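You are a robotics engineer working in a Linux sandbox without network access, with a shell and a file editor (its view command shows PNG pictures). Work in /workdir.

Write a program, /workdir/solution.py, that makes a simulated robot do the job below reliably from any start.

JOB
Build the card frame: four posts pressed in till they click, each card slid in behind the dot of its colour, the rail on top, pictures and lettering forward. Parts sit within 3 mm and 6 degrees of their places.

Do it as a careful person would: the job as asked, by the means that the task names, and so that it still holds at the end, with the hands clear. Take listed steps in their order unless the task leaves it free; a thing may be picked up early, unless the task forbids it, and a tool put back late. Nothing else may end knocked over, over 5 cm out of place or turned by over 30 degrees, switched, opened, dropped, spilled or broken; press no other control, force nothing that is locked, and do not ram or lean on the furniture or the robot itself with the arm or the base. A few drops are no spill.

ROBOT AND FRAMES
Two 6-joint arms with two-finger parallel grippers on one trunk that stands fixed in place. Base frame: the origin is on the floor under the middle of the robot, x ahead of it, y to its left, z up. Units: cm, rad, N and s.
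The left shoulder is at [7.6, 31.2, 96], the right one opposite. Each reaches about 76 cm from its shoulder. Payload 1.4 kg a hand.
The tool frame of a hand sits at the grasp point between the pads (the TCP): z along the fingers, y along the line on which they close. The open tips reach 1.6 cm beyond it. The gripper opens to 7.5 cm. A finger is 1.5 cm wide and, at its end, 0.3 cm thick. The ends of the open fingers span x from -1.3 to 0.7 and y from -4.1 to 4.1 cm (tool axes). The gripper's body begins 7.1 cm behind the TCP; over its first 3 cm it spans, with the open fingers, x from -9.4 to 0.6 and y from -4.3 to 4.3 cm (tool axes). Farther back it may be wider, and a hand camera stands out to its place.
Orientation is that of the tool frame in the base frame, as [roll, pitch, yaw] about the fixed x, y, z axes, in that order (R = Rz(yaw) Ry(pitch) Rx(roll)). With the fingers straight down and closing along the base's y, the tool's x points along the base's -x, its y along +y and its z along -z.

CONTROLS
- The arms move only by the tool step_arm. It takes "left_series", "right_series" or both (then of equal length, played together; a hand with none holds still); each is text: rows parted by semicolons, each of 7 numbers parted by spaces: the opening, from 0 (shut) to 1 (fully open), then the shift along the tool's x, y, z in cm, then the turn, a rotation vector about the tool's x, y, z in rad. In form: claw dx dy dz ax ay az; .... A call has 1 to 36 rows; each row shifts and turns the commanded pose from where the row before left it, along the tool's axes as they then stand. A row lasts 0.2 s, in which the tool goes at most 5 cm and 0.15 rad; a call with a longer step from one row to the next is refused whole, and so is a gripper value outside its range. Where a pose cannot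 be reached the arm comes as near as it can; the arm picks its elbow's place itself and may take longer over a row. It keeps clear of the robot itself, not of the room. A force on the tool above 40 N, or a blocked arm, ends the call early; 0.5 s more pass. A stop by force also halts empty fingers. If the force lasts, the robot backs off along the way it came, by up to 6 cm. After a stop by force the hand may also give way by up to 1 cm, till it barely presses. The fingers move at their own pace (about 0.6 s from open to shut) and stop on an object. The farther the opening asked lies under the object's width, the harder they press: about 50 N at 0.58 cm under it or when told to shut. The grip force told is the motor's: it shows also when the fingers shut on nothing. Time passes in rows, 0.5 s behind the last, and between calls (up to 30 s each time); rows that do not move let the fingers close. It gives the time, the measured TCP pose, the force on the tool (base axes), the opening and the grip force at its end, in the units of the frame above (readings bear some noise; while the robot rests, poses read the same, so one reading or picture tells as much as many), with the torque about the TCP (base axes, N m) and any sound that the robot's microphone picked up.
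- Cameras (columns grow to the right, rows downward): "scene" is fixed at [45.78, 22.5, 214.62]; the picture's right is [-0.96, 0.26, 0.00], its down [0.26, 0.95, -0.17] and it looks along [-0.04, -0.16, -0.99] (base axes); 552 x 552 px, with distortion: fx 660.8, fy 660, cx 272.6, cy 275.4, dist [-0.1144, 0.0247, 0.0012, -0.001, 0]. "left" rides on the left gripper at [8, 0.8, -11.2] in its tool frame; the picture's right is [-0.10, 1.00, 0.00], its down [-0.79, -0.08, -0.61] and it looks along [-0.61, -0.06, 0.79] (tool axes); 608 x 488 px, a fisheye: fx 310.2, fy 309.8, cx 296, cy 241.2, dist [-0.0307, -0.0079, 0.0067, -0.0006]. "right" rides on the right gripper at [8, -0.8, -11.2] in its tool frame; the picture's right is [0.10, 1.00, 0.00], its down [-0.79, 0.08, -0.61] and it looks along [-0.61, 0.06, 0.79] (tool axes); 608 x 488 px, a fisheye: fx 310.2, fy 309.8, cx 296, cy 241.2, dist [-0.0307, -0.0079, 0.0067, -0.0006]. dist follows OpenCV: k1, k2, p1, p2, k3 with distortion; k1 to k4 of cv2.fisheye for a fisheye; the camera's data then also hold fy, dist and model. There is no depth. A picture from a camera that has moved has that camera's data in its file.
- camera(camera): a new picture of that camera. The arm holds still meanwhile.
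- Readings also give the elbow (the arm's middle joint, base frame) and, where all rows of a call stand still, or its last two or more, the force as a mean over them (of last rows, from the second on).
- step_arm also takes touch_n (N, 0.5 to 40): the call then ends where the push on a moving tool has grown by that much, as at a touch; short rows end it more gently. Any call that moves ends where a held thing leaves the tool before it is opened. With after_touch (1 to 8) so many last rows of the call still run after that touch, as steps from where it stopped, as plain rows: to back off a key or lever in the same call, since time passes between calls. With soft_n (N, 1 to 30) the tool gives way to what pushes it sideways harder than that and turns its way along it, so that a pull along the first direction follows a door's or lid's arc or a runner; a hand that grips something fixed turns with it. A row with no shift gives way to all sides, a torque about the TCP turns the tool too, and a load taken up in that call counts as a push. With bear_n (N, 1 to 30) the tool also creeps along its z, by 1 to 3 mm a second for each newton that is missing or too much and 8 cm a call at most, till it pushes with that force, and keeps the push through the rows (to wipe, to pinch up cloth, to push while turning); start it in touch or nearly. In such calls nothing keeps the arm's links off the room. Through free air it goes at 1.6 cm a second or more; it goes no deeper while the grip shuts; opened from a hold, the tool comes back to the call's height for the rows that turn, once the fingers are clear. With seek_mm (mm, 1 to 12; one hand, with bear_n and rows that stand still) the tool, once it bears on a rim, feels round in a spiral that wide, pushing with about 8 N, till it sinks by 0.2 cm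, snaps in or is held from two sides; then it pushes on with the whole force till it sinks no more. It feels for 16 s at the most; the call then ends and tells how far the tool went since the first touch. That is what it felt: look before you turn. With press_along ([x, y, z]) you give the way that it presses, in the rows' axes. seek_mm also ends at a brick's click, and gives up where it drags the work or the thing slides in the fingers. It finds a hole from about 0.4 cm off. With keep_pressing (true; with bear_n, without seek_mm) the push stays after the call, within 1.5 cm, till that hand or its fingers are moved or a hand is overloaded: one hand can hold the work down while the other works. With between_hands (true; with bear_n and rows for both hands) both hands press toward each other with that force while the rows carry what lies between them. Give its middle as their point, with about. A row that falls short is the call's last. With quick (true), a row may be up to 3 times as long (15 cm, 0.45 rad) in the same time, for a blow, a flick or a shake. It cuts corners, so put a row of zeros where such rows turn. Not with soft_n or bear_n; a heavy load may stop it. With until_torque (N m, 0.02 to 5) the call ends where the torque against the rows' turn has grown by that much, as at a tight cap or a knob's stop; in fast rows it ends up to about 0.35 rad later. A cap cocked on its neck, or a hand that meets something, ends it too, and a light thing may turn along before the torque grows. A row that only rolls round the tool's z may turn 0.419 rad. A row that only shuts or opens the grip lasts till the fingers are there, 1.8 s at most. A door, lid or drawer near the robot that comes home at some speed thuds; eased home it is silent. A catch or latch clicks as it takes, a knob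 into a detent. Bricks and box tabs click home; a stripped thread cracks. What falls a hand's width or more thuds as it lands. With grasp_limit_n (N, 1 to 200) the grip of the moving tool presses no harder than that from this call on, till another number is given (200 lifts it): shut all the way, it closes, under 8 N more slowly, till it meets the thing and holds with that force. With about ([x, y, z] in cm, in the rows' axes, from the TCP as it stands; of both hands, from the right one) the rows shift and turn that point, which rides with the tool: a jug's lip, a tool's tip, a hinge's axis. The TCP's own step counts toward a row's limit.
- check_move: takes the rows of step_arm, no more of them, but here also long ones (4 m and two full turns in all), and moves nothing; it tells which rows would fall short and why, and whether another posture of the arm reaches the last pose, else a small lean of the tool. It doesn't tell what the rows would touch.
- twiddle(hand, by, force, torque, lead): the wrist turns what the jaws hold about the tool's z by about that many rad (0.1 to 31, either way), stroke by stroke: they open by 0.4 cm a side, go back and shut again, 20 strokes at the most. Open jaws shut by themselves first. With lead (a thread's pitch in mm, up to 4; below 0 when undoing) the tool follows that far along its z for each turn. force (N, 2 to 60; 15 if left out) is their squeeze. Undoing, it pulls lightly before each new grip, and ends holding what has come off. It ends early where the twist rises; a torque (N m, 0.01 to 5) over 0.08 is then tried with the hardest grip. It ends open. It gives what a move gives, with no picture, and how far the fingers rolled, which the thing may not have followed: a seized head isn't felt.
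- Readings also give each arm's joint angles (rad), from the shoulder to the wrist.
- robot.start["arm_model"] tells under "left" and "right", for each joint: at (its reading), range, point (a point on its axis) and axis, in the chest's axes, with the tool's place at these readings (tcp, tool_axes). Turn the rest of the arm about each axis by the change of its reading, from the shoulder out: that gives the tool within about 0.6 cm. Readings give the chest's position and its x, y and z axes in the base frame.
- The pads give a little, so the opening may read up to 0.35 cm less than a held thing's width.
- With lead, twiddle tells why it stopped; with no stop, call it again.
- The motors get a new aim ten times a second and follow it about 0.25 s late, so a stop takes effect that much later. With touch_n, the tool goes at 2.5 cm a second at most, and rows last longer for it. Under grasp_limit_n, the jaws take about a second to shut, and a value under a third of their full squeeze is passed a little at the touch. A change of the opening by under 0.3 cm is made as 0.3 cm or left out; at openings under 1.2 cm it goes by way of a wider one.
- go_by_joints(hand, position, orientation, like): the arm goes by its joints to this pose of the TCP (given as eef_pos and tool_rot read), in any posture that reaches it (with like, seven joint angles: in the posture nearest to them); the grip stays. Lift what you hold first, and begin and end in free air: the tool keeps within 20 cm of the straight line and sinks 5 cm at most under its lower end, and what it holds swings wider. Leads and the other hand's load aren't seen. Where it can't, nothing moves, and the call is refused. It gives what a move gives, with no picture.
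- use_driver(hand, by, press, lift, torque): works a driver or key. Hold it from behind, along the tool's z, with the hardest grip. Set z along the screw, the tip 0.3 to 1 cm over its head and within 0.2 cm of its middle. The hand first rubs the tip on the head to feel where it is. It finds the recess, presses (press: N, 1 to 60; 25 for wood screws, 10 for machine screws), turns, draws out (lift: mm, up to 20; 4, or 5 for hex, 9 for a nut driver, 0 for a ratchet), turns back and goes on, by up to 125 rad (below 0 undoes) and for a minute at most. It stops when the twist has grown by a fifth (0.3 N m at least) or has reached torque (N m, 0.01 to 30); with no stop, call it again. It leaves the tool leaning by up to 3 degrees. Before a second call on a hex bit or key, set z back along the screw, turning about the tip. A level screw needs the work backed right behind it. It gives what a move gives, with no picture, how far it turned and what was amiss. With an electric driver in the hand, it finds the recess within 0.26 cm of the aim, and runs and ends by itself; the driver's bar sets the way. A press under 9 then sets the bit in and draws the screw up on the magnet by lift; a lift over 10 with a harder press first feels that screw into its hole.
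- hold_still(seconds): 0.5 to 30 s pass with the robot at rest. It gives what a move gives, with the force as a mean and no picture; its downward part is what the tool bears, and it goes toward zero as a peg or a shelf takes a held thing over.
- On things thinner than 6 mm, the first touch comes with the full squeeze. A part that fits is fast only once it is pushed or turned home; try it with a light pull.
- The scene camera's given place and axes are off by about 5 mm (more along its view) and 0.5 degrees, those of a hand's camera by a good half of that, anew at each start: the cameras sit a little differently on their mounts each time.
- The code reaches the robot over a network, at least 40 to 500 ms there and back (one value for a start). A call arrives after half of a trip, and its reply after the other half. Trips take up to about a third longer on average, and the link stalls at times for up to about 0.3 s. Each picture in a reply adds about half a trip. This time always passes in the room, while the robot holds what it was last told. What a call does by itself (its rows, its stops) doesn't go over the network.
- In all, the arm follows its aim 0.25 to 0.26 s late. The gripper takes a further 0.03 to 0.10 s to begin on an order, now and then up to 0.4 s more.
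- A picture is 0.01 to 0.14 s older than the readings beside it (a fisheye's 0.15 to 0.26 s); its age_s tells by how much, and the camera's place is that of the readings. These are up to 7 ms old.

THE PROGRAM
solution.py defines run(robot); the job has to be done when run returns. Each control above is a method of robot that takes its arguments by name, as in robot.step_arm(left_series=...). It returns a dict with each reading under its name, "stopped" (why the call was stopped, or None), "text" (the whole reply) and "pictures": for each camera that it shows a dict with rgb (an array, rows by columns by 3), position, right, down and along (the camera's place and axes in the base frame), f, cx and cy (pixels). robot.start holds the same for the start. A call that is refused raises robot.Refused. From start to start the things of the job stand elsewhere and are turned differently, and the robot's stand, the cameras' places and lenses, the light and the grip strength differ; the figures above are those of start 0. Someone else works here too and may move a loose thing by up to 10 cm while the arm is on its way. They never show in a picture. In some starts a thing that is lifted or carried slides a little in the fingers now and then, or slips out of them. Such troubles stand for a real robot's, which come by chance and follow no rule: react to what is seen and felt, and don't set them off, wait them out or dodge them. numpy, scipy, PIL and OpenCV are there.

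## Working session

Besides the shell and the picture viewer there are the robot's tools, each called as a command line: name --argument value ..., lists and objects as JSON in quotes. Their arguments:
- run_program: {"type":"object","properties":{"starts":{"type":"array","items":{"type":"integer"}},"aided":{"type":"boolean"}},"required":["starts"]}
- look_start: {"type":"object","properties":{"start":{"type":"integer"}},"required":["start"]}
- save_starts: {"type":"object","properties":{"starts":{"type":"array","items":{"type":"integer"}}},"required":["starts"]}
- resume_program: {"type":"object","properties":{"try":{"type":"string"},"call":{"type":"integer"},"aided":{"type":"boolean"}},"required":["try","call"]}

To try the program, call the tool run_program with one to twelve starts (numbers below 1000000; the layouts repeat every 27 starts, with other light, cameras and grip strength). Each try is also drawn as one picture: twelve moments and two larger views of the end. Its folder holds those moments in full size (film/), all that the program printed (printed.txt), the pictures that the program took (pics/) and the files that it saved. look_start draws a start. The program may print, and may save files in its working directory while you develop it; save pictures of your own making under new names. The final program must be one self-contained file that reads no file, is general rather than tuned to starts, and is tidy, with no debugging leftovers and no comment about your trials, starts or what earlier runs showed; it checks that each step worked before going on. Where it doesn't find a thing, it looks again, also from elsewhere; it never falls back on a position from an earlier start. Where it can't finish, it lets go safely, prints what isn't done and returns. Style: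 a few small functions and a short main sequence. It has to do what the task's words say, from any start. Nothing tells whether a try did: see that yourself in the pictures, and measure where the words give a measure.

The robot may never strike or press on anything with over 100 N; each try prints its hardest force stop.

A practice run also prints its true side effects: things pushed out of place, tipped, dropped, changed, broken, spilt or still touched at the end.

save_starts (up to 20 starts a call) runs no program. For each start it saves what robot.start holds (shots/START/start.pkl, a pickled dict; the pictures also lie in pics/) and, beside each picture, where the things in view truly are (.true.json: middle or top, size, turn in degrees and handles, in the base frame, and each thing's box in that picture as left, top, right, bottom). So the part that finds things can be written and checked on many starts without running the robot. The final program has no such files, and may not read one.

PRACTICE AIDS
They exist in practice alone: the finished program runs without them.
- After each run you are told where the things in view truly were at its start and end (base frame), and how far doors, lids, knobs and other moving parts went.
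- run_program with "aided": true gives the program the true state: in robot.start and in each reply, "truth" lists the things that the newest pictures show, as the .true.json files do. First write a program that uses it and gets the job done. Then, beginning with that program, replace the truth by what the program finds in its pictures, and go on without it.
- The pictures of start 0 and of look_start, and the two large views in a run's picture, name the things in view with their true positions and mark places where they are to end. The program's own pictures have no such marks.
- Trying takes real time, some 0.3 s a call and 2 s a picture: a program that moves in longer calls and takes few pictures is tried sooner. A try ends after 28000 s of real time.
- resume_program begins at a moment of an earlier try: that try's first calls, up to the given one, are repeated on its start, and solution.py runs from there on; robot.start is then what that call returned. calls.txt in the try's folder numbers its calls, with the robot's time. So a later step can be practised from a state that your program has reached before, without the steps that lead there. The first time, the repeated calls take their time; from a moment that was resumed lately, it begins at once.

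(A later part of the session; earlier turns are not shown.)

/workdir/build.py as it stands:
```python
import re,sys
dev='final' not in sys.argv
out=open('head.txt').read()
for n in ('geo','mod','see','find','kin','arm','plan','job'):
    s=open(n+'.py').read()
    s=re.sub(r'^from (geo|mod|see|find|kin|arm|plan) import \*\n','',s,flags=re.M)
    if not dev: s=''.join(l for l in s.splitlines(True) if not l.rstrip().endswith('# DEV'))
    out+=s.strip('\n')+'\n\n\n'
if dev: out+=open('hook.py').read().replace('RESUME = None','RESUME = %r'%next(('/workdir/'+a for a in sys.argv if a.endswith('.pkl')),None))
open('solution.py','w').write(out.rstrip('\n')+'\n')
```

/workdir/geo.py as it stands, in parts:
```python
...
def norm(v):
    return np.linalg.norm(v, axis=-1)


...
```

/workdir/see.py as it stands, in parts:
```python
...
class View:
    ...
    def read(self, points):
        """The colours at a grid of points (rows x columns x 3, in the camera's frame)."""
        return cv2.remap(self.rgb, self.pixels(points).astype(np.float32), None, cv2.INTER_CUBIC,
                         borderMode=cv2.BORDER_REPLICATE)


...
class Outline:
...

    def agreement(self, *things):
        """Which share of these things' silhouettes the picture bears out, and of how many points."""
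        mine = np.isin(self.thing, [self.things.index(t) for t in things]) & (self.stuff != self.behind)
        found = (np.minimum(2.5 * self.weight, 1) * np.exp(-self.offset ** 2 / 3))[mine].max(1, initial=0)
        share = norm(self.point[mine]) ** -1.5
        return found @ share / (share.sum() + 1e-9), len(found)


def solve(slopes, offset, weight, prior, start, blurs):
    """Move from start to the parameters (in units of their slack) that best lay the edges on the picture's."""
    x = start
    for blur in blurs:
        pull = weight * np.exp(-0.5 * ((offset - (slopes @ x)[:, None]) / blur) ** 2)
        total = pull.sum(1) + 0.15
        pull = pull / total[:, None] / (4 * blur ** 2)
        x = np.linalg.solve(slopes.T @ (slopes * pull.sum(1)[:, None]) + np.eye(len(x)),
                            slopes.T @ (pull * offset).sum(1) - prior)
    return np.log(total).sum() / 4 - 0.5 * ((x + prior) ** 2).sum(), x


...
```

View /workdir/runs/016_start2/004.jpg

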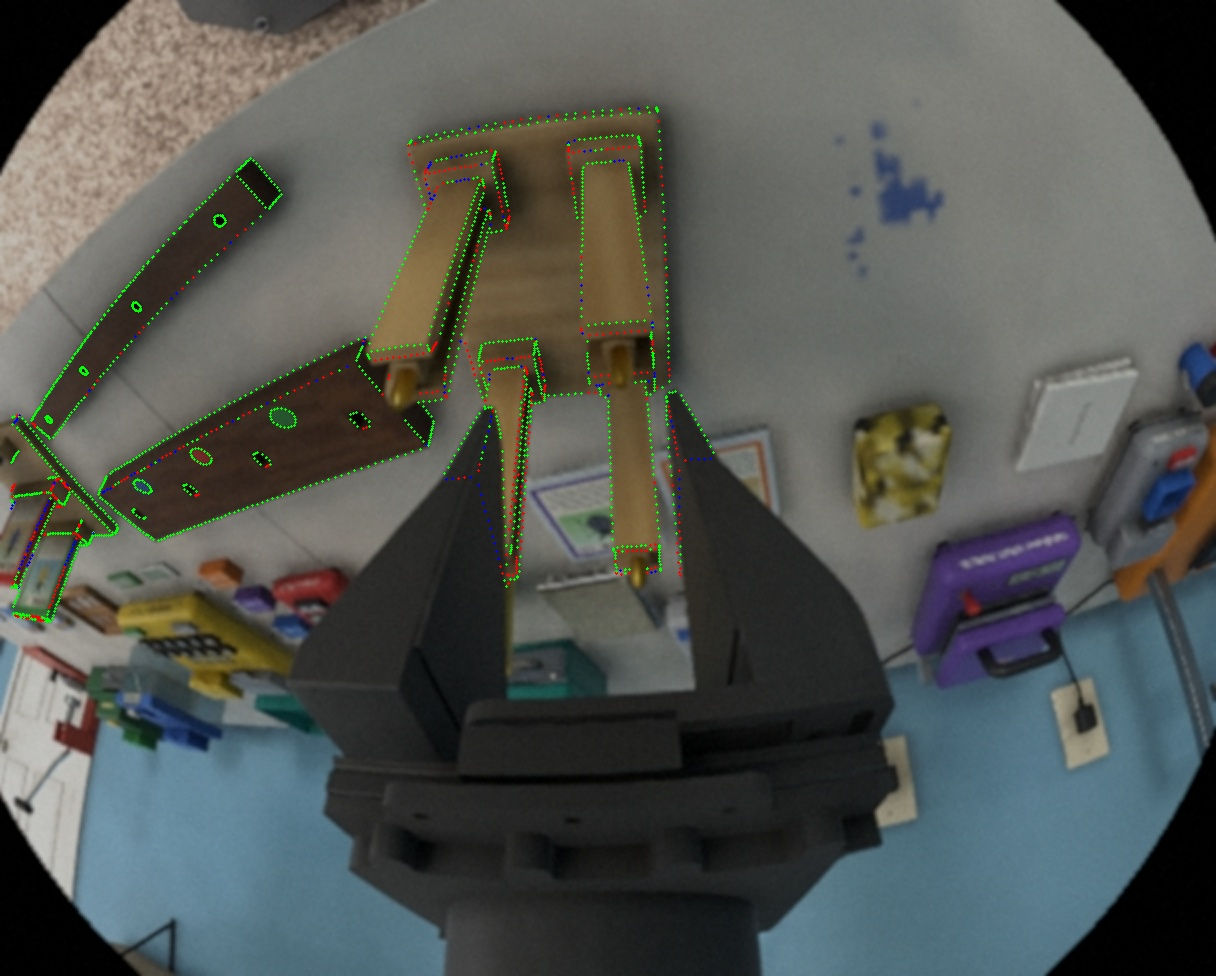

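View /workdir/runs/016_start5/film.png

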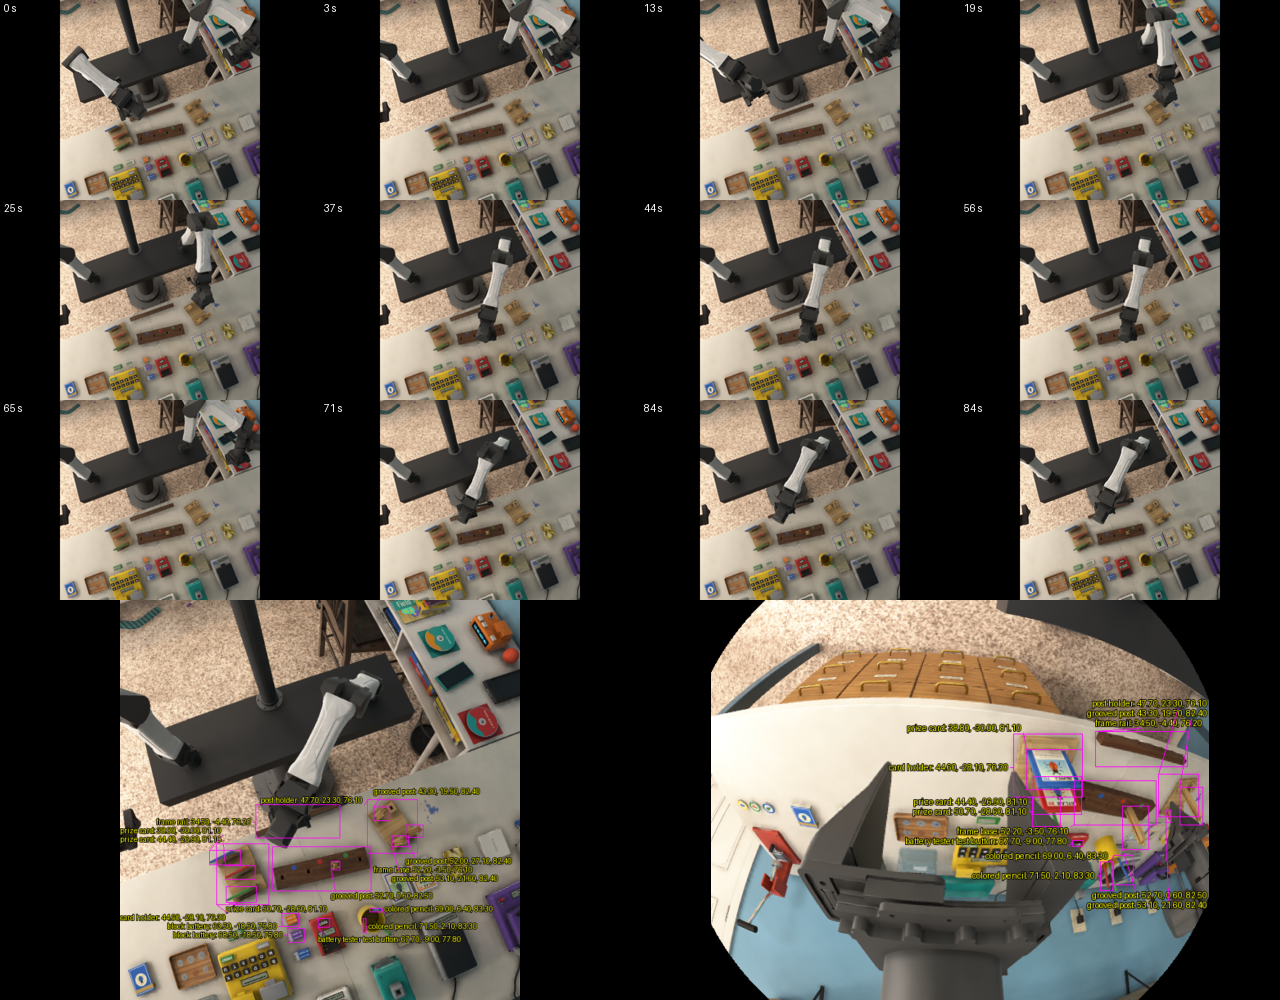

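View /workdir/runs/016_start5/013.jpg

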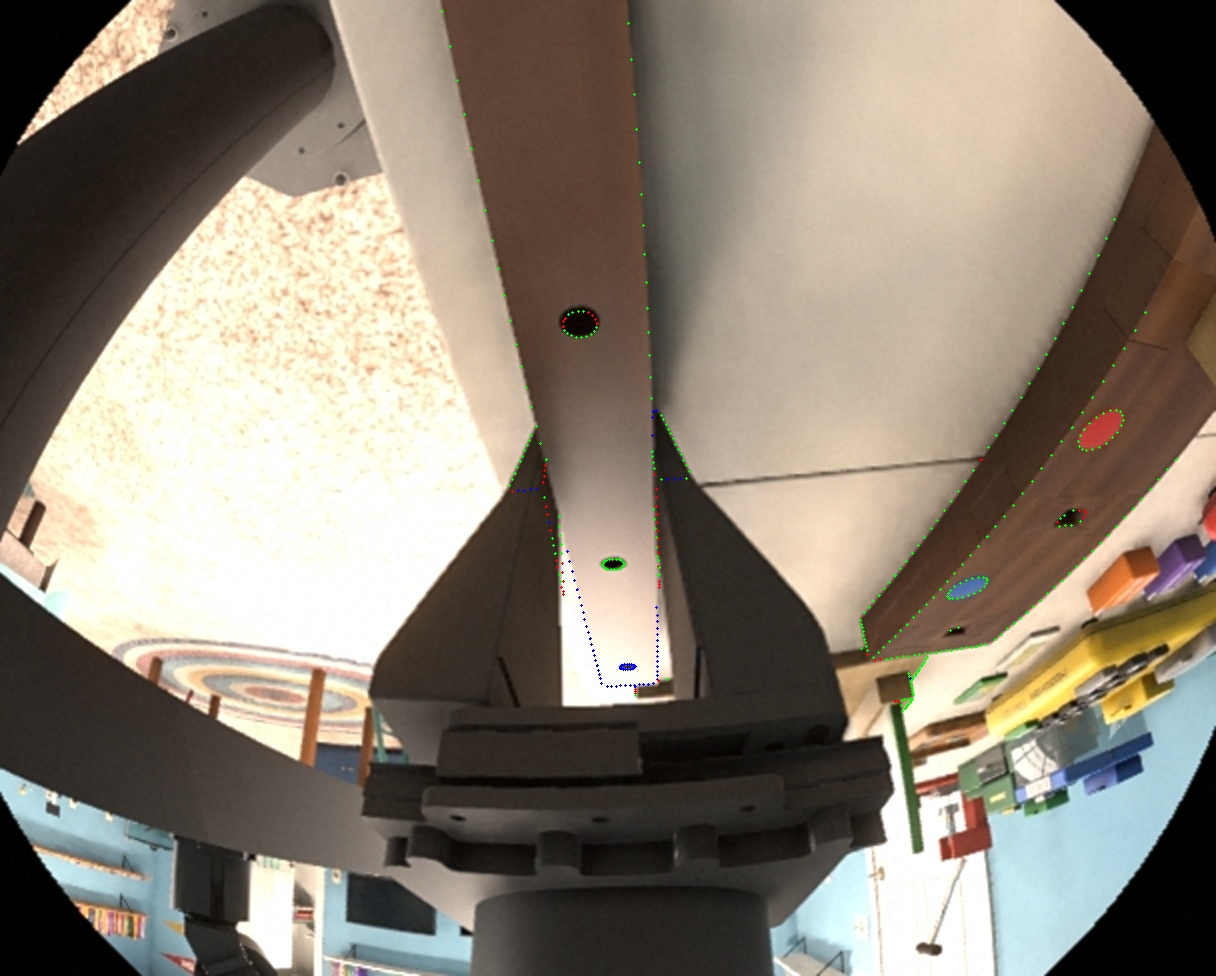

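```bash
cd /workdir && tail -5 runs/016_start5/calls.txt; cat runs/016_start5/printed.txt; ls runs/016_start5/film
```

```text
40 77.8 s step_arm
41 79.2 s step_arm
42 79.4 s camera
43 81.8 s step_arm
44 83.8 s step_arm
Not done: the left arm was stopped (stopped in row 4 (left hand): the held thing left the tool; the commanded pose is now the measured one)
00_0s.png
01_3s.png
02_13s.png
03_19s.png
04_25s.png
05_37s.png
06_44s.png
07_56s.png
08_65s.png
09_71s.png
10_84s.png
11_84s.png
```

```bash
cd /workdir && python3 - <<'E'
s=open('see.py').read()
a=s.index('    def agreement'); b=s.index('def solve')
s=s[:a]+'''    def agreement(self, *things):
        """Which share of these things' edges the picture bears out, silhouettes counting most, and of how many."""
        mine = np.isin(self.thing, [self.things.index(t) for t in things])
        found = (np.minimum(2.5 * self.weight, 1) * np.exp(-self.offset ** 2 / 3))[mine].max(1, initial=0)
        counts = np.where(self.stuff == self.behind, 0.1, 1)[mine]
        share = counts * norm(self.point[mine]) ** -1.5
        return found @ share / (share.sum() + 1e-9), counts.sum()


'''+s[b:]
open('see.py','w').write(s)
E
python3 build.py; ls runs/016_start5/ runs/016_start5/pics | head -60
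```

```text
runs/016_start5/:
001.jpg
001.pkl
002.jpg
002.pkl
003.jpg
003.pkl
004.jpg
004.pkl
005.jpg
005.pkl
006.jpg
006.pkl
007.jpg
007.pkl
008.jpg
008.pkl
009.jpg
009.pkl
010.jpg
010.pkl
011.jpg
011.pkl
012.jpg
012.pkl
013.jpg
013.pkl
bare.png
calls.txt
film
film.png
log.txt
pics
printed.txt
solution.py
state_13.pkl
state_59.pkl

runs/016_start5/pics:
000_left.json
000_left.png
000_right.json
000_right.png
000_scene.json
000_scene.png
002_scene.json
002_scene.png
004_left.json
004_left.png
009_right.json
009_right.png
013_left.json
013_left.png
015_left.json
015_left.png
020_left.json
020_left.png
024_left.json
024_left.png
032_left.json
```

run_program --starts '[2,5,1]' --aided true

```text
start 2: the program ran to its end; ended at 526 s after 283 calls; force stops 0; side effects: frame card blue is still touched; picture: runs/017_start2/film.png
truly, at the start (base frame, cm): frame base middle [46.5, 6.4, 76.1], turned -87.0 degrees; prize card middle [46.2, -21.9, 81.1], turned -103.0 degrees; prize card middle [41.0, -18.2, 81.1], turned -103.0 degrees; prize card middle [34.6, -19.2, 81.1], turned -103.0 degrees; frame rail middle [34.1, 6.9, 75.8], turned -82.0 degrees; grooved post middle [38.0, 35.7, 82.4], turned -103.0 degrees; grooved post middle [47.7, 33.4, 82.4], turned -103.0 degrees; grooved post middle [36.7, 30.2, 82.4], turned -103.0 degrees; grooved post middle [46.4, 28.0, 82.4], turned -103.0 degrees; card holder middle [40.7, -19.4, 76.3], turned -103.0 degrees; post holder middle [42.2, 31.8, 76.1], turned -103.0 degrees; block battery middle [58.5, -8.5, 75.8], turned -90.0 degrees; plastic drawer tag middle [57.0, -18.0, 75.3], turned -90.0 degrees; battery tester test button middle [62.7, 1.0, 77.8], slid to -0.0 (shut 0.0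, open 0.3); block battery middle [63.5, -8.5, 75.8], turned -90.0 degrees; tag printer clear button middle [62.4, -18.2, 78.8], slid to -0.0 (shut 0.0, open 0.3)
truly, at the end (base frame, cm): frame base middle [33.7, 5.2, 76.1], turned -86.0 degrees; prize card middle [46.2, -21.9, 81.1], turned -103.0 degrees; prize card middle [41.0, -18.2, 81.1], turned -103.0 degrees; prize card middle [34.7, -0.2, 94.3], turned -83.0 degrees; frame rail middle [38.2, 53.4, 75.8], turned 68.0 degrees; grooved post middle [33.4, 9.4, 82.5], turned -86.0 degrees; grooved post middle [34.0, 1.0, 82.5], turned -86.0 degrees; grooved post middle [32.9, 17.8, 82.5], turned -85.0 degrees; grooved post middle [34.5, -7.3, 82.5], turned -85.0 degrees; card holder middle [40.7, -19.4, 76.3], turned -103.0 degrees; block battery middle [58.5, -8.5, 75.8], turned -90.0 degrees; battery tester test button middle [62.7, 1.0, 77.8], slid to -0.0 (shut 0.0, open 0.3); plastic drawer tag middle [57.0, -18.0, 75.3], turned -90.0 degrees; post holder middle [42.2, 31.8, 76.1], turned -103.0 degrees; block battery middle [63.5, -8.5, 75.8], turned -90.0 degrees; tag printer clear button middle [62.4, -18.2, 78.8], slid to -0.0 (shut 0.0, open 0.3)
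truly, parts that move: battery tester test button slides from 0 (shut) to 3 (open) mm: -0 at the start, -0 to -0 on the way, -0 at the end; tag printer clear button slides from 0 (shut) to 3 (open) mm: -0 at the start, -0 to -0 on the way, -0 at the end; tag printer print button slides from 0 (shut) to 3 (open) mm: -0 at the start, -0 to -0 on the way, -0 at the end; tag printer m button slides from 0 (shut) to 3 (open) mm: -0 at the start, -0 to -0 on the way, -0 at the end; mixer cup turns from 0 (shut) to 360 (open) degrees: 0 at the start, 0 to 0 on the way, 0 at the end; tag printer o button slides from 0 (shut) to 3 (open) mm: -0 at the start, -0 to -0 on the way, -0 at the end
Not done: the card does not go in

start 5: the program ran to its end; ended at 436 s after 242 calls; force stops 0; side effects: frame card blue is still touched; picture: runs/017_start5/film.png
truly, at the start (base frame, cm): frame base middle [52.2, -3.5, 76.1], turned -98.0 degrees; prize card middle [50.7, -28.6, 81.1], turned -83.0 degrees; prize card middle [44.4, -26.9, 81.1], turned -83.0 degrees; prize card middle [38.8, -30.0, 81.1], turned -83.0 degrees; frame rail middle [36.8, -3.8, 75.8], turned -92.0 degrees; grooved post middle [42.2, 25.0, 82.4], turned -78.0 degrees; grooved post middle [52.0, 27.1, 82.4], turned -78.0 degrees; grooved post middle [43.3, 19.5, 82.4], turned -78.0 degrees; grooved post middle [53.1, 21.6, 82.4], turned -78.0 degrees; card holder middle [44.6, -28.1, 76.3], turned -83.0 degrees; block battery middle [63.5, -18.5, 75.8], turned -90.0 degrees; plastic drawer tag middle [62.0, -28.0, 75.3], turned -90.0 degrees; battery tester test button middle [67.7, -9.0, 77.8], slid to -0.0 (shut 0.0, open 0.3); post holder middle [47.7, 23.3, 76.1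], turned -78.0 degrees; block battery middle [68.5, -18.5, 75.8], turned -90.0 degrees; tag printer clear button middle [67.4, -28.2, 78.8], slid to -0.0 (shut 0.0, open 0.3)
truly, at the end (base frame, cm): frame base middle [37.4, -3.7, 76.1], turned -86.0 degrees; prize card middle [50.7, -28.6, 81.1], turned -83.0 degrees; prize card middle [37.4, -3.6, 82.3], turned -86.0 degrees; prize card middle [37.9, -12.1, 82.4], turned -86.0 degrees; frame rail middle [38.0, 44.4, 75.8], turned 88.0 degrees; grooved post middle [37.1, 0.5, 82.5], turned -86.0 degrees; grooved post middle [37.6, -7.9, 82.5], turned -86.0 degrees; grooved post middle [36.6, 8.9, 82.5], turned -86.0 degrees; grooved post middle [38.2, -16.3, 82.5], turned -86.0 degrees; card holder middle [44.6, -28.1, 76.3], turned -83.0 degrees; block battery middle [63.5, -18.5, 75.8], turned -90.0 degrees; plastic drawer tag middle [62.0, -28.0, 75.3], turned -90.0 degrees; battery tester test button middle [67.7, -9.0, 77.8], slid to -0.0 (shut 0.0, open 0.3); block battery middle [68.5, -18.5, 75.8], turned -90.0 degrees; tag printer clear button middle [67.4, -28.2, 78.8], slid to -0.0 (shut 0.0, open 0.3); battery tester middle [71.5, -9.0, 76.7], turned -90.0 degrees
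truly, parts that move: battery tester test button slides from 0 (shut) to 3 (open) mm: -0 at the start, -0 to -0 on the way, -0 at the end; tag printer clear button slides from 0 (shut) to 3 (open) mm: -0 at the start, -0 to -0 on the way, -0 at the end; paint mixer run button slides from 0 (shut) to 3 (open) mm: -0 at the start, -0 to -0 on the way, -0 at the end; card scanner scan button slides from 0 (shut) to 3 (open) mm: -0 at the start, -0 to -0 on the way, -0 at the end; tag printer m button slides from 0 (shut) to 3 (open) mm: -0 at the start, -0 to -0 on the way, -0 at the end; tag printer o button slides from 0 (shut) to 3 (open) mm: -0 at the start, -0 to -0 on the way, -0 at the end; tag printer print button slides from 0 (shut) to 3 (open) mm: -0 at the start, -0 to -0 on the way, -0 at the end
Not done: the card does not go home

start 1: the program ran to its end; ended at 521 s after 346 calls; force stops 0; side effects: frame rail is still touched; picture: runs/017_start1/film.png
truly, at the start (base frame, cm): frame base middle [44.0, 6.1, 76.1], turned -95.0 degrees; prize card middle [52.1, -22.2, 81.1], turned -93.0 degrees; prize card middle [46.2, -19.5, 81.1], turned -93.0 degrees; prize card middle [40.1, -21.7, 81.1], turned -93.0 degrees; frame rail middle [34.0, 3.2, 75.8], turned -98.0 degrees; grooved post middle [39.9, 38.2, 82.4], turned -115.0 degrees; grooved post middle [49.0, 34.1, 82.4], turned -115.0 degrees; grooved post middle [37.6, 33.1, 82.4], turned -115.0 degrees; grooved post middle [46.7, 29.0, 82.4], turned -115.0 degrees; card holder middle [46.1, -20.7, 76.3], turned -93.0 degrees; post holder middle [43.3, 33.6, 76.1], turned -115.0 degrees; quarter coin middle [59.3, -42.0, 75.5], turned -174.0 degrees; quarter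 coin middle [59.3, -38.4, 75.5], turned 4.0 degrees; nickel coin middle [59.3, -45.6, 75.5], turned -3.0 degrees; plastic drawer tag middle [57.0, -26.0, 75.3], turned -90.0 degrees; coin dish middle [61.5, -42.0, 75.7], turned -90.0 degrees
truly, at the end (base frame, cm): frame base middle [35.2, 2.0, 76.1], turned -91.0 degrees; prize card middle [35.4, 10.4, 82.3], turned -91.0 degrees; prize card middle [35.3, 2.0, 82.3], turned -91.0 degrees; prize card middle [35.0, -6.4, 82.3], turned -91.0 degrees; frame rail middle [35.4, 1.7, 89.9], turned -91.0 degrees; grooved post middle [34.9, -10.6, 82.5], turned -91.0 degrees; grooved post middle [35.5, 14.6, 82.5], turned 89.0 degrees; grooved post middle [35.1, -2.2, 82.5], turned -91.0 degrees; grooved post middle [35.3, 6.2, 82.5], turned 89.0 degrees; card holder middle [46.1, -20.7, 76.3], turned -93.0 degrees; block battery middle [58.5, -8.5, 75.8], turned -90.0 degrees; battery tester test button middle [62.7, 1.0, 77.8], slid to -0.0 (shut 0.0, open 0.3); colored pencil middle [64.0, 16.4, 83.3], turned 0.0 degrees; plastic drawer tag middle [57.0, -18.0, 75.3], turned -90.0 degrees; block battery middle [63.5, -8.5, 75.8], turned -90.0 degrees; colored pencil middle [66.5, 12.1, 83.3], turned 0.0 degrees
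truly, parts that move: tag printer clear button slides from 0 (shut) to 3 (open) mm: -0 at the start, -0 to -0 on the way, -0 at the end; tag printer print button slides from 0 (shut) to 3 (open) mm: -0 at the start, -0 to -0 on the way, -0 at the end; battery tester test button slides from 0 (shut) to 3 (open) mm: -0 at the start, -0 to -0 on the way, -0 at the end; tag printer m button slides from 0 (shut) to 3 (open) mm: -0 at the start, -0 to -0 on the way, -0 at the end; mixer cup turns from 0 (shut) to 360 (open) degrees: 0 at the start, 0 to 0 on the way, 0 at the end; tag printer r button slides from 0 (shut) to 3 (open) mm: -0 at the start, -0 to -0 on the way, -0 at the end; tag printer o button slides from 0 (shut) to 3 (open) mm: -0 at the start, -0 to -0 on the way, -0 at the end; paint mixer run button slides from 0 (shut) to 3 (open) mm: -0 at the start, -0 to -0 on the way, -0 at the end
Not done: the rail does not go in
```

```bash
cd /workdir && grep -n "shift base" runs/017_start2/log.txt | head -2; awk '/shift base/{f=1} f' runs/017_start2/log.txt | head -90 | cut -c1-170
```

```text
125:shift base 482.19705029528143 23.08327019418904 [-13.5  -1.5   0. ] 192.29748451372052 [-4.5 -3.   8. ]
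139:shift base 480.1618343254648 23.072311242299453 [-13.5  -1.5   0. ] 23.072311242299453 [-13.5  -1.5   0. ]
shift base 482.19705029528143 23.08327019418904 [-13.5  -1.5   0. ] 192.29748451372052 [-4.5 -3.   8. ]
look 32 l t217 0.85 1061 jump [-0.25 -0.06 -0.04 -0.51 -0.01  0.5 ]
spots 336
ASIDE [37.34 52.5  75.    0.    0.   68.13] 0.0 [  0.   0.   2.   0. 165.   0.]
look 33 l t222 0.91 494 rail 0.90 157 jump [ 0.18  0.25  0.02  0.53 -0.11 -0.  ]
look 34 l t225 0.87 414 rail 0.79 158 jump [ 0.06  0.12 -0.   -0.02 -0.03  0.17]
miss [ 0.09  0.23 -0.13  0.26 -0.28  0.29]
miss [ 0.11 -0.04  0.05 -0.05 -0.02 -0.01]
width 2.32
look 35 l t232 0.88 385 rail 0.82 129 jump [-0.09 -0.18 -0.04  0.07 -0.15 -0.35]
grasp off [-0.1  -0.    0.2  -0.13  0.4   0.29]
look 36 l t242 0.85 130 rail 0.85 130 jump [ 0.  0.  0. -0. -0.  0.]
down [37.45 52.69 75.06  0.12 -0.25 68.43] [ 0.3 -0.1  4.7]
look 37 l t253 0.95 153 rail 0.95 153 jump [-0.06  0.03 -0.29 -0.37 -0.08  0.19]
shift base 480.1618343254648 23.072311242299453 [-13.5  -1.5   0. ] 23.072311242299453 [-13.5  -1.5   0. ]
DRAG base [ 46.13   5.25  75.     0.     0.   -87.38] [ 32.63   3.75  75.     0.     0.   -87.38] 0.625 left [  -0.     -0.2     4.5  -116.4   116.4    20.53]
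look 38 l t258 0.91 882 post 0.94 194 jump [ 0.01  0.02  0.03 -0.06 -0.12  0.27]
look 39 l t263 0.88 833 post 0.89 166 jump [ 0.05  0.01 -0.04  0.04  0.03  0.06]
miss [-0.02 -0.03  0.19 -0.22 -0.36  0.14]
miss [ 0.16 -0.13  0.38 -0.22 -0.35  0.03]
miss [ 0.1  -0.12  0.32 -0.23 -0.17 -0.25]
width 1.63
lag [-1.47 -0.31  0.4   6.02 -5.98 -0.5 ] [6.4 0.8 2. ] [ 3.46  0.27  0.48  0.25 -8.59  4.08]
dragged [ 33.11   3.93  75.     0.     0.   -86.27]
look 40 l t287 0.89 1120 base 0.95 204 jump [-0.11  0.12 -0.16  0.1  -0.33  0.09]
stands [ 33.23   4.08  75.     0.     0.   -86.05]
KEEP state_287.pkl
TASK the blue card 8.4 right 0.625 [   0.3    -0.      8.2  -177.27    0.     31.26] t 19.7
look 41 r t295 0.84 755 card 0.81 106 jump [ 0.07 -0.51 -0.15 -0.02  0.08  0.09]
look 42 r t300 0.80 536 card 0.77 101 jump [-0.09  0.01 -0.02  0.24 -0.01  0.35]
miss [-0.02  0.    0.1  -0.15 -0.1  -0.01]
miss [-0.07  0.01 -0.18 -0.14  0.35 -0.07]
width 0.62
look 43 r t306 0.81 439 card 0.75 65 jump [ 0.05 -0.1   0.02 -0.1  -0.01 -0.32]
grasp off [ 0.15 -0.01  0.21 -0.13  0.1  -0.15]
look 44 r t313 0.71 596 base 0.90 123 card 0.49 104 jump [-0.29  0.08 -0.4  -0.05 -0.06  0.14]
in hand [  0.26   0.     7.93 177.21   0.1  -30.96]
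hover [0. 0.] [-0.14  0.32 12.65 -0.14  0.29 12.61]
hover [0. 0.] [ 0.13 -0.14 11.79  0.13 -0.14 11.8 ]
hover [0. 0.] [ 0.07 -0.11 11.96  0.07 -0.11 11.98]
sunk [ 0.06 -0.16 11.49  0.06 -0.14 11.51] [-0.2 -2.5  7.2]
look 45 r t324 0.71 594 base 0.90 123 card 0.49 104 jump [ 0.06  0.01  0.01 -0.1  -0.06 -0.07]
seen [ 0.08 -0.08 11.54  0.08 -0.09 11.56] [  0.25  -0.01   7.9  177.13   0.43 -30.74]
hover [-0.  0.] [-0.26  0.12 12.68 -0.26  0.12 12.65]
hover [-0.  0.] [-0.21  0.11 12.65 -0.21  0.1  12.59]
hover [-0.  0.] [-0.07  0.01 12.61 -0.07  0.02 12.57]
sunk [-0.1   0.04 12.52 -0.1   0.04 12.4 ] [ 0.2 -2.5 17.3]
look 46 r t335 0.71 584 base 0.93 128 card 0.51 107 jump [-0.1  -0.03  0.11  0.18  0.03 -0.02]
seen [-0.07 -0.04 12.6  -0.07 -0.07 12.49] [  0.25  -0.03   7.92 177.2    0.85 -31.23]
hover [ 0. -0.] [-0.02  0.15 12.66 -0.02  0.17 12.61]
hover [ 0. -0.] [ 0.21 -0.04 11.52  0.21 -0.04 11.58]
hover [ 0. -0.] [ 0.18 -0.04 11.55  0.18 -0.06 11.59]
sunk [ 0.14 -0.04 11.51  0.14 -0.06 11.52] [ 1.2 -0.9 10.4]
look 47 r t345 0.73 592 base 0.89 124 card 0.50 101 jump [ 0.07  0.03 -0.07 -0.23 -0.06 -0.05]
seen [ 0.2   0.01 11.4   0.2   0.01 11.46] [  0.26  -0.01   7.94 177.05   0.47 -31.7 ]
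hover [0.03 0.04] [ 0.25 -0.08 11.46  0.25 -0.07 11.54]
hover [0.03 0.04] [ 0.29 -0.22 11.81  0.29 -0.23 11.87]
hover [0.03 0.04] [ 0.22 -0.26 11.84  0.22 -0.26 11.89]
sunk [ 0.21 -0.22 11.81  0.21 -0.22 11.83] [ 0.6  0.9 10.7]
look 48 r t356 0.72 613 base 0.90 119 card 0.52 105 jump [-0.04 -0.01  0.04  0.03  0.08  0.17]
seen [ 0.22 -0.29 11.88  0.22 -0.26 11.89] [  0.23  -0.     7.91 177.11   0.2  -31.59]
hover [-0.07 -0.01] [-0.57  0.37 12.7  -0.57  0.35 12.58]
hover [-0.07 -0.01] [-0.29  0.27 12.67 -0.29  0.26 12.59]
hover [-0.07 -0.01] [-0.12  0.09 12.65 -0.12  0.08 12.61]
sunk [-0.13  0.07 12.59 -0.14  0.06 12.45] [ 0.  -3.7 16.3]
look 49 r t366 0.71 575 base 0.92 138 card 0.50 108 jump [ 0.02 -0.02 -0.02  0.17 -0.11 -0.13]
seen [-0.04  0.1  12.63 -0.04  0.07 12.48] [   0.15   -0.01    7.85 -177.15   -0.33   31.81]
hover [ 0.07 -0.05] [ 0.32 -0.05 11.52  0.32 -0.07 11.58]
hover [ 0.07 -0.05] [ 0.32 -0.07 11.54  0.32 -0.1  11.6 ]
hover [ 0.07 -0.05] [ 0.33 -0.11 11.54  0.33 -0.11 11.61]
sunk [ 0.31 -0.09 11.51  0.31 -0.09 11.56] [ 2.1 -1.9  9.6]
look 50 r t377 0.74 596 base 0.91 123 card 0.54 104 jump [ 0.02  0.01  0.   -0.16  0.1   0.  ]
seen [ 0.33 -0.04 11.51  0.33 -0.04 11.46] [ -0.01  -0.04   7.91 177.42   0.39 -30.03]
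hover [-0.03  0.1 ] [-0.35  0.47 12.73 -0.35  0.47 12.64]
hover [-0.03  0.1 ] [-0.14  0.25 12.67 -0.14  0.27 12.6 ]
hover [-0.03  0.1 ] [-0.09  0.24 12.66 -0.09  0.23 12.61]
sunk [-0.12  0.25 12.57 -0.12  0.24 12.43] [-2.3 -5.2 16.2]
look 51 r t387 0.74 579 base 0.92 142 card 0.55 109 jump [-0.01 -0.03  0.05  0.16 -0.16 -0.05]
seen [-0.04  0.26 12.6  -0.04  0.24 12.38] [  -0.17   -0.07    7.96 -177.53   -0.55   29.06]
hover [-0.05 -0.1 ] [ 0.11 -0.07 12.69  0.11 -0.08 12.64]
hover [-0.05 -0.1 ] [-0.02 -0.03 12.68 -0.02 -0.07 12.65]
sunk [-0.02 -0.05 12.58 -0.02 -0.08 12.45] [ 0.6 -4.2 19.4]
look 52 r t396 0.76 562 base 0.94 129 card 0.63 109 jump [ 0.01 -0.05  0.05  0.01 -0.02 -0.14]
seen [ 0.   -0.02 12.61  0.   -0.07 12.46] [  -0.17   -0.08    8.   -177.51   -0.83   28.76]
hover [0.12 0.04] [-0.01  0.04 12.68 -0.01  0.03 12.61]
hover [0.12 0.04] [-0.02  0.05 12.66 -0.02  0.08 12.6 ]
hover [0.12 0.04] [-0.04  0.03 12.65 -0.04  0.02 12.59]
sunk [-0.08  0.05 12.55 -0.08  0.04 12.4 ] [-2.  -5.2 22.8]
look 53 r t407 0.77 557 base 0.95 128 card 0.62 106 jump [-0.01 -0.01  0.06  0.11 -0.01  0.15]
seen [-0.12  0.05 12.57 -0.13  0.03 12.4 ] [  -0.15   -0.09    8.05 -177.54   -1.2    28.67]
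```

View /workdir/runs/017_start2/046.jpg

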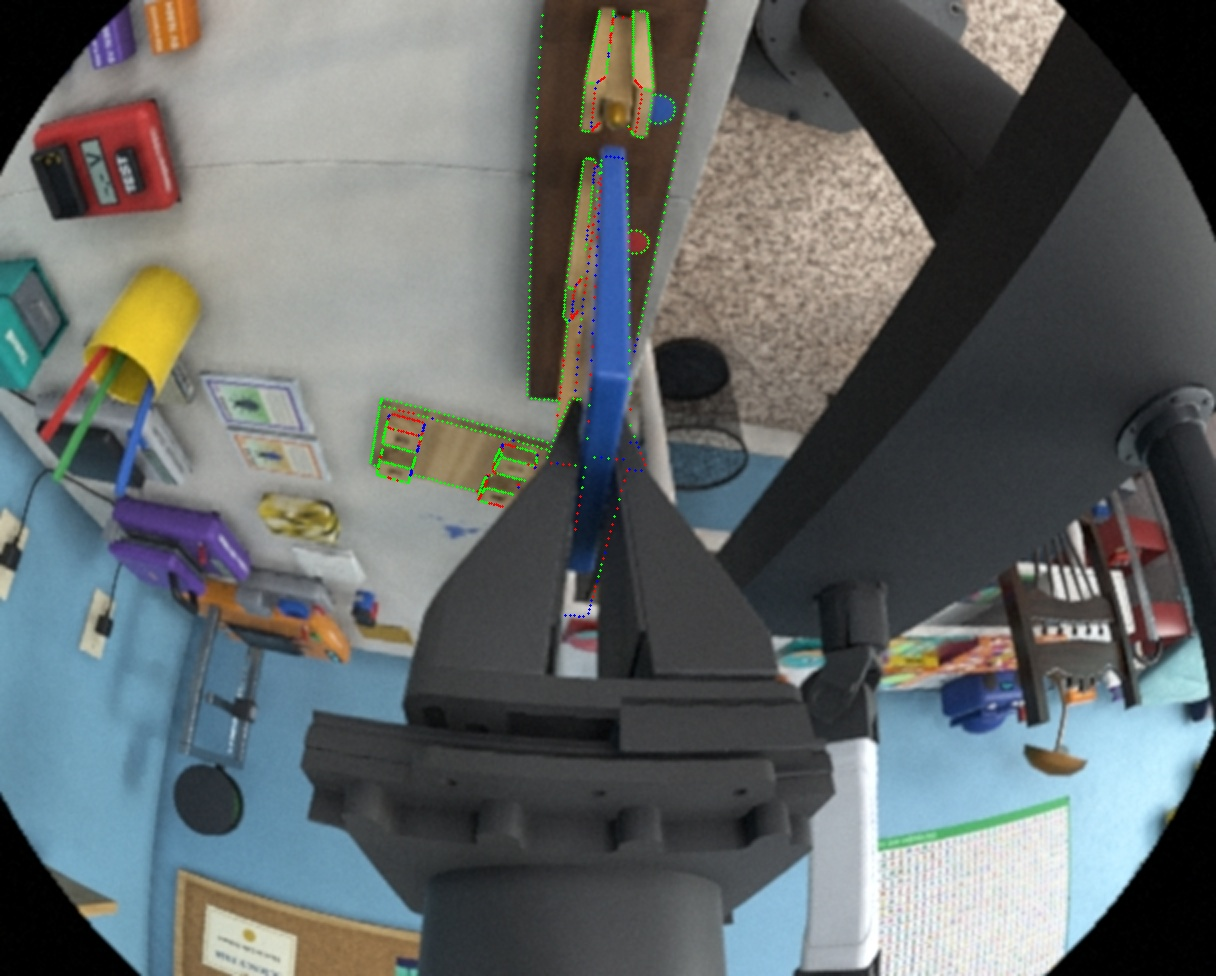

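View /workdir/runs/017_start2/film.png

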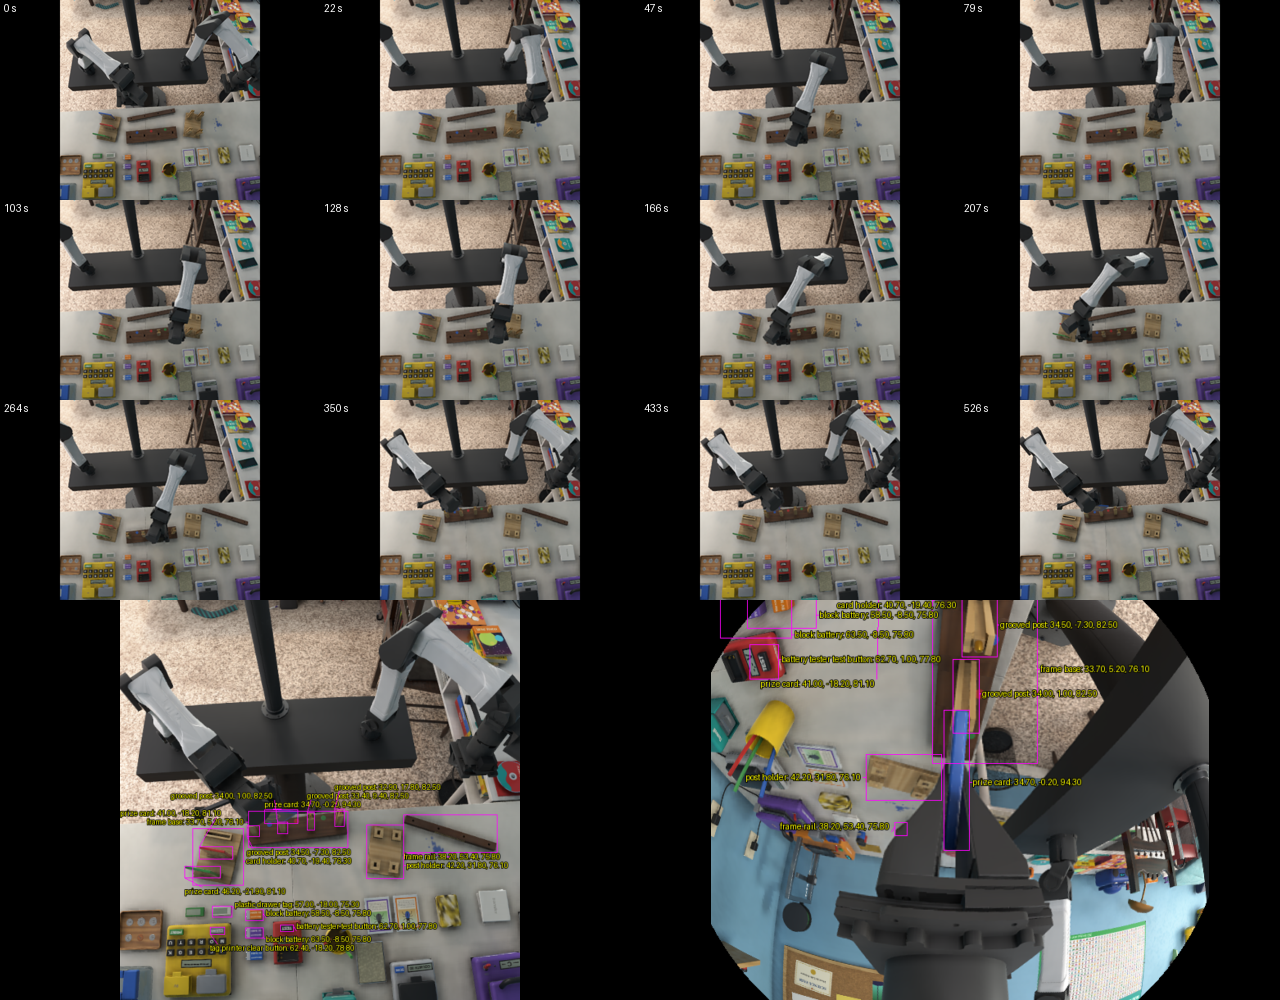

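```bash
cd /workdir && awk '/TASK the/{f=1} f' runs/017_start5/log.txt | head -70 | cut -c1-150; echo ======; awk '/TASK the rail/{f=1} f' runs/017_start1/log.txt | head -40 | cut -c1-150
```

```text
TASK the red card 0.0 right 1.1337617563549145 [   0.3    -0.      8.2  -177.27    0.     31.26] t 292.1
look 41 r t297 0.82 810 card 0.81 102 jump [0.18 0.07 0.05 0.25 0.37 0.2 ]
look 42 r t300 0.86 556 card 0.94 99 jump [ 0.03 -0.23 -0.02  0.17  0.05 -0.09]
miss [-0.53 -0.04 -1.04 -0.14  1.35 -0.04]
miss [-0.03  0.   -0.04 -0.    0.18 -0.03]
width 0.61
look 43 r t306 0.80 474 card 0.66 69 jump [-0.   -0.05  0.04 -0.04 -0.05 -0.15]
grasp off [ 0.04  0.02  0.17 -0.62 -0.16 -0.42]
look 44 r t313 0.81 686 base 0.94 111 card 0.67 104 jump [ 0.03 -0.   -0.3   0.11 -0.01 -0.38]
in hand [  0.3    0.     8.04 176.98   0.22 -31.39]
hover [0. 0.] [ 0.08  0.08 12.09  0.08  0.06 12.1 ]
sunk [ 0.05  0.03 10.85  0.05  0.01 10.86] [0.3 0.9 0.3]
sunk [-0.02  0.02  9.75 -0.02  0.    9.74] [2.6 0.5 0.2]
look 45 r t321 0.82 637 base 0.92 112 card 0.67 95 jump [ 0.04 -0.01  0.01 -0.18 -0.03  0.14]
seen [0.01 0.06 9.73 0.01 0.03 9.74] [  0.31  -0.01   8.06 176.99   0.53 -31.45]
home [-0.2   0.08  0.09 -0.2   0.09  0.08] [0.1 0.1 1.3]
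press 3 [-0.04  0.13 -0.07 -0.04  0.12 -0.06] [ 1.8 -0.3  1.4]
look 46 r t328 0.84 396 base 0.93 94 card 0.60 27 jump [-0.11  0.05  0.    0.04 -0.01 -0.07]
seen [-0.11  0.06 -0.01 -0.11  0.06 -0.03]
look 47 r t332 0.86 654 card 0.79 52 jump [-0.02 -0.02 -0.07 -0.02  0.02  0.  ]
placed [-0.    0.01 -0.06 -0.15 -0.04 -0.21]
KEEP state_332.pkl
KEEP state_332.pkl
TASK the blue card 8.4 right 1.3973150613042498 [   0.3    -0.      8.2  -178.46    0.     23.49] t 332.6
look 48 r t336 0.87 744 card 0.80 101 jump [-0.05  0.1   0.09  0.12 -0.21  0.11]
look 49 r t339 0.83 515 card 0.75 98 jump [-0.01 -0.1  -0.01  0.11 -0.06 -0.17]
miss [ 0.22 -0.04 -0.05  0.04 -0.13  0.05]
miss [-0.05  0.03 -0.04 -0.04  0.13 -0.17]
width 0.61
look 50 r t345 0.80 360 card 0.73 65 jump [ 0.04 -0.07  0.03 -0.15  0.24  0.01]
grasp off [ 0.05  0.    0.11 -0.59  0.1  -0.4 ]
look 51 r t351 0.82 631 base 0.94 144 card 0.75 95 jump [ 0.02 -0.03  0.05  0.06 -0.05  0.2 ]
in hand [  0.26   0.01   8.04 178.33  -0.08 -23.34]
hover [0. 0.] [-0.08 -0.05 12.23 -0.08 -0.04 12.21]
sunk [-0.1  -0.07 10.84 -0.1  -0.06 10.82] [-0.1 -0.1  0.5]
sunk [-0.1  -0.04 10.81 -0.1  -0.03 10.77] [ 1.8 -1.4 10. ]
look 52 r t359 0.83 595 base 0.95 155 card 0.74 103 jump [-0.01  0.02  0.05 -0.08 -0.05 -0.1 ]
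seen [-0.03  0.03 10.81 -0.03 -0.03 10.52] [  -0.14   -0.07    8.21 -178.92   -0.79   19.32]
hover [-0.  0.] [ 0.15 -0.02 11.98  0.15 -0.03 12.  ]
hover [-0.  0.] [ 0.02  0.09 12.27  0.02  0.07 12.25]
sunk [ 0.01  0.01 10.88  0.01 -0.01 10.87] [ 0.1 -0.6  1.7]
sunk [-0.03  0.03 10.83 -0.03  0.01 10.79] [ 0.2 -0.9  9.8]
look 53 r t369 0.82 548 base 0.95 150 card 0.73 104 jump [ 0.02  0.02  0.04 -0.01  0.   -0.08]
seen [-0.1   0.09 10.89 -0.1   0.04 10.82] [ -0.12  -0.08   8.21 178.93   1.21 -18.76]
hover [ 0. -0.] [ 0.01 -0.06 12.04  0.01 -0.06 12.07]
sunk [-0.04 -0.   10.94 -0.04 -0.   10.96] [ 1.1 -0.8  2.7]
sunk [-0.08  0.04 10.9  -0.08  0.03 10.88] [ 1.3 -0.9 10.1]
look 54 r t377 0.81 552 base 0.93 148 card 0.72 103 jump [-0.02 -0.01 -0.01  0.08  0.03  0.  ]
seen [-0.12  0.05 10.86 -0.12  0.03 10.84] [ -0.1   -0.09   8.24 178.85   1.44 -18.68]
hover [0.03 0.04] [-0.14 -0.01 12.02 -0.14 -0.01 12.01]
hover [0.03 0.04] [-0.04  0.1  12.05 -0.04  0.1  12.05]
sunk [-0.03  0.14 10.94 -0.03  0.12 10.95] [2.1 1.  2.7]
sunk [-0.09  0.1  10.88 -0.09  0.1  10.85] [ 0.4  0.1 10.8]
look 55 r t386 0.82 548 base 0.93 150 card 0.74 102 jump [-0.   -0.03 -0.02  0.08 -0.1   0.01]
seen [-0.15  0.1  10.88 -0.15  0.09 10.82] [ -0.08  -0.08   8.23 178.9    1.48 -18.34]
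hover [-0.07 -0.01] [-0.08 -0.01 12.07 -0.08 -0.01 12.06]
sunk [-0.05 -0.1  11.14 -0.05 -0.1  11.15] [ 2.  -0.6  5.6]
sunk [-0.05 -0.05 11.06 -0.05 -0.06 11.03] [ 0.9 -0.4 12.8]
look 56 r t394 0.81 557 base 0.93 143 card 0.74 101 jump [-0.01  0.04  0.05 -0.06  0.1  -0.05]
seen [-0.02 -0.01 11.07 -0.02 -0.03 10.94] [ -0.24  -0.11   8.32 178.96   1.75 -16.77]
hover [ 0.07 -0.05] [ 0.11 -0.03 11.94  0.11 -0.03 11.94]
sunk [ 0.09 -0.1  11.16  0.09 -0.09 11.17] [2.5 0.4 5.3]
sunk [ 0.08 -0.08 11.11  0.08 -0.07 11.08] [ 1.4 -0.5 12.9]
look 57 r t402 0.83 540 base 0.94 140 card 0.77 100 jump [ 0.   -0.05 -0.02  0.04 -0.03  0.07]
seen [ 0.05 -0.14 11.1   0.05 -0.1  11.05] [ -0.23  -0.1    8.31 179.22   1.43 -16.48]
hover [-0.03  0.1 ] [-0.02  0.04 12.15 -0.02  0.04 12.15]
sunk [-0.05  0.01 11.19 -0.05  0.02 11.17] [3.2 1.1 2.4]
sunk [-0.05  0.02 11.12 -0.05  0.04 11.05] [ 0.6 -1.   7.6]
look 58 r t409 0.82 553 base 0.96 148 card 0.76 108 jump [-0.01  0.03 -0.02 -0.08  0.03 -0.08]
seen [-0.06  0.02 11.05 -0.06  0.04 11.  ] [ -0.21  -0.1    8.35 179.14   1.29 -16.78]
======
TASK the rail 0.0 left 0.0 [  0.   0.   2.   0. 165.   0.] t 235.3
look 66 l t384 0.94 156 rail 0.94 156 jump [-0.01 -0.14  0.06 -0.05 -0.29  0.12]
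look 67 l t386 0.93 160 rail 0.94 158 jump [ 0.05 -0.02  0.04 -0.27 -0.46  0.14]
miss [-0.29  0.11 -0.57 -0.48  0.29  0.03]
miss [-0.06 -0.07 -0.08 -0.13  0.1  -0.08]
width 2.33
look 68 l t391 0.88 134 rail 0.90 131 jump [ 0.08 -0.15 -0.03  0.18  0.42 -0.22]
grasp off [ 0.19 -0.    0.15 -0.6   0.19  0.3 ]
look 69 l t400 0.79 336 base 0.98 43 rail 0.71 118 jump [-0.13 -0.1   0.03 -0.21 -0.04 -0.34]
in hand [ -0.13  -0.01   1.8    0.18 165.17  -0.  ]
hover [0. 0.] [-0.06 -0.05  1.63 -0.06 -0.17  1.69]
hover [0. 0.] [ 0.01  0.07  1.66  0.01 -0.03  1.61]
sunk [0.12 0.14 1.28 0.12 0.09 1.37] [ 0.7 -1.5  6.8]
look 70 l t408 0.79 326 base 0.97 41 rail 0.72 119 jump [ 0.04  0.13 -0.02 -0.08  0.16 -0.17]
seen [-0.03  0.19  1.22 -0.03  0.12  1.4 ] [ -0.13  -0.     1.8    0.14 165.27  -0.  ]
hover [-0.  0.] [0.04 0.1  1.53 0.04 0.14 1.49]
hover [-0.  0.] [-0.03  0.02  1.62 -0.03  0.09  1.66]
sunk [0.08 0.14 1.23 0.08 0.18 1.44] [ 1.7 -1.   7.6]
look 71 l t414 0.81 324 base 0.98 41 rail 0.74 119 jump [-0.04 -0.05 -0.07  0.06  0.09  0.02]
seen [0.13 0.1  1.18 0.12 0.12 1.36] [ -0.13  -0.     1.8    0.13 165.28   0.01]
hover [ 0. -0.] [ 0.03  0.02  1.69  0.03 -0.08  1.76]
sunk [0.07 0.1  1.16 0.06 0.03 1.32] [ 1.7 -2.3  7.1]
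look 72 l t419 0.78 325 base 0.99 41 rail 0.70 119 jump [ 0.02  0.02  0.07  0.01  0.   -0.06]
seen [0.04 0.13 1.23 0.03 0.01 1.39] [ -0.12  -0.     1.8    0.13 165.3    0.02]
hover [0.03 0.04] [0.04 0.   1.64 0.04 0.03 1.67]
sunk [0.17 0.1  1.25 0.17 0.14 1.41] [ 1.  -0.5  8.2]
look 73 l t424 0.79 322 base 0.98 40 rail 0.71 119 jump [ 0.02 -0.   -0.04  0.03 -0.01 -0.03]
seen [0.19 0.14 1.21 0.19 0.12 1.37] [ -0.13  -0.     1.8    0.11 165.33   0.01]
hover [-0.07 -0.01] [-0.01 -0.04  1.67 -0.01  0.    1.56]
sunk [0.14 0.07 1.21 0.14 0.13 1.37] [ 1.4 -2.2  7.8]
look 74 l t428 0.79 322 base 0.98 41 rail 0.72 119 jump [-0.02 -0.01 -0.01 -0.08  0.12  0.02]
seen [0.14 0.03 1.18 0.14 0.13 1.38] [ -0.12  -0.     1.8    0.09 165.32   0.01]
hover [ 0.07 -0.05] [ 0.   -0.12  1.71  0.   -0.07  1.71]
sunk [0.16 0.04 1.18 0.16 0.06 1.35] [0.6 0.2 6.3]
look 75 l t433 0.77 323 base 0.98 41 rail 0.69 119 jump [ 0.03 -0.01  0.01  0.   -0.1   0.04]
seen [0.18 0.06 1.19 0.18 0.1  1.36] [ -0.13  -0.     1.8    0.09 165.33   0.02]
hover [-0.03  0.1 ] [ 0.01  0.05  1.57  0.01 -0.02  1.49]
hover [-0.03  0.1 ] [0.08 0.1  1.74 0.08 0.18 1.8 ]
hover [-0.03  0.1 ] [-0.12  0.11  1.66 -0.12  0.16  1.58]
sunk [0.06 0.26 1.18 0.06 0.3  1.35] [ 1.  -0.9  8.1]
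```

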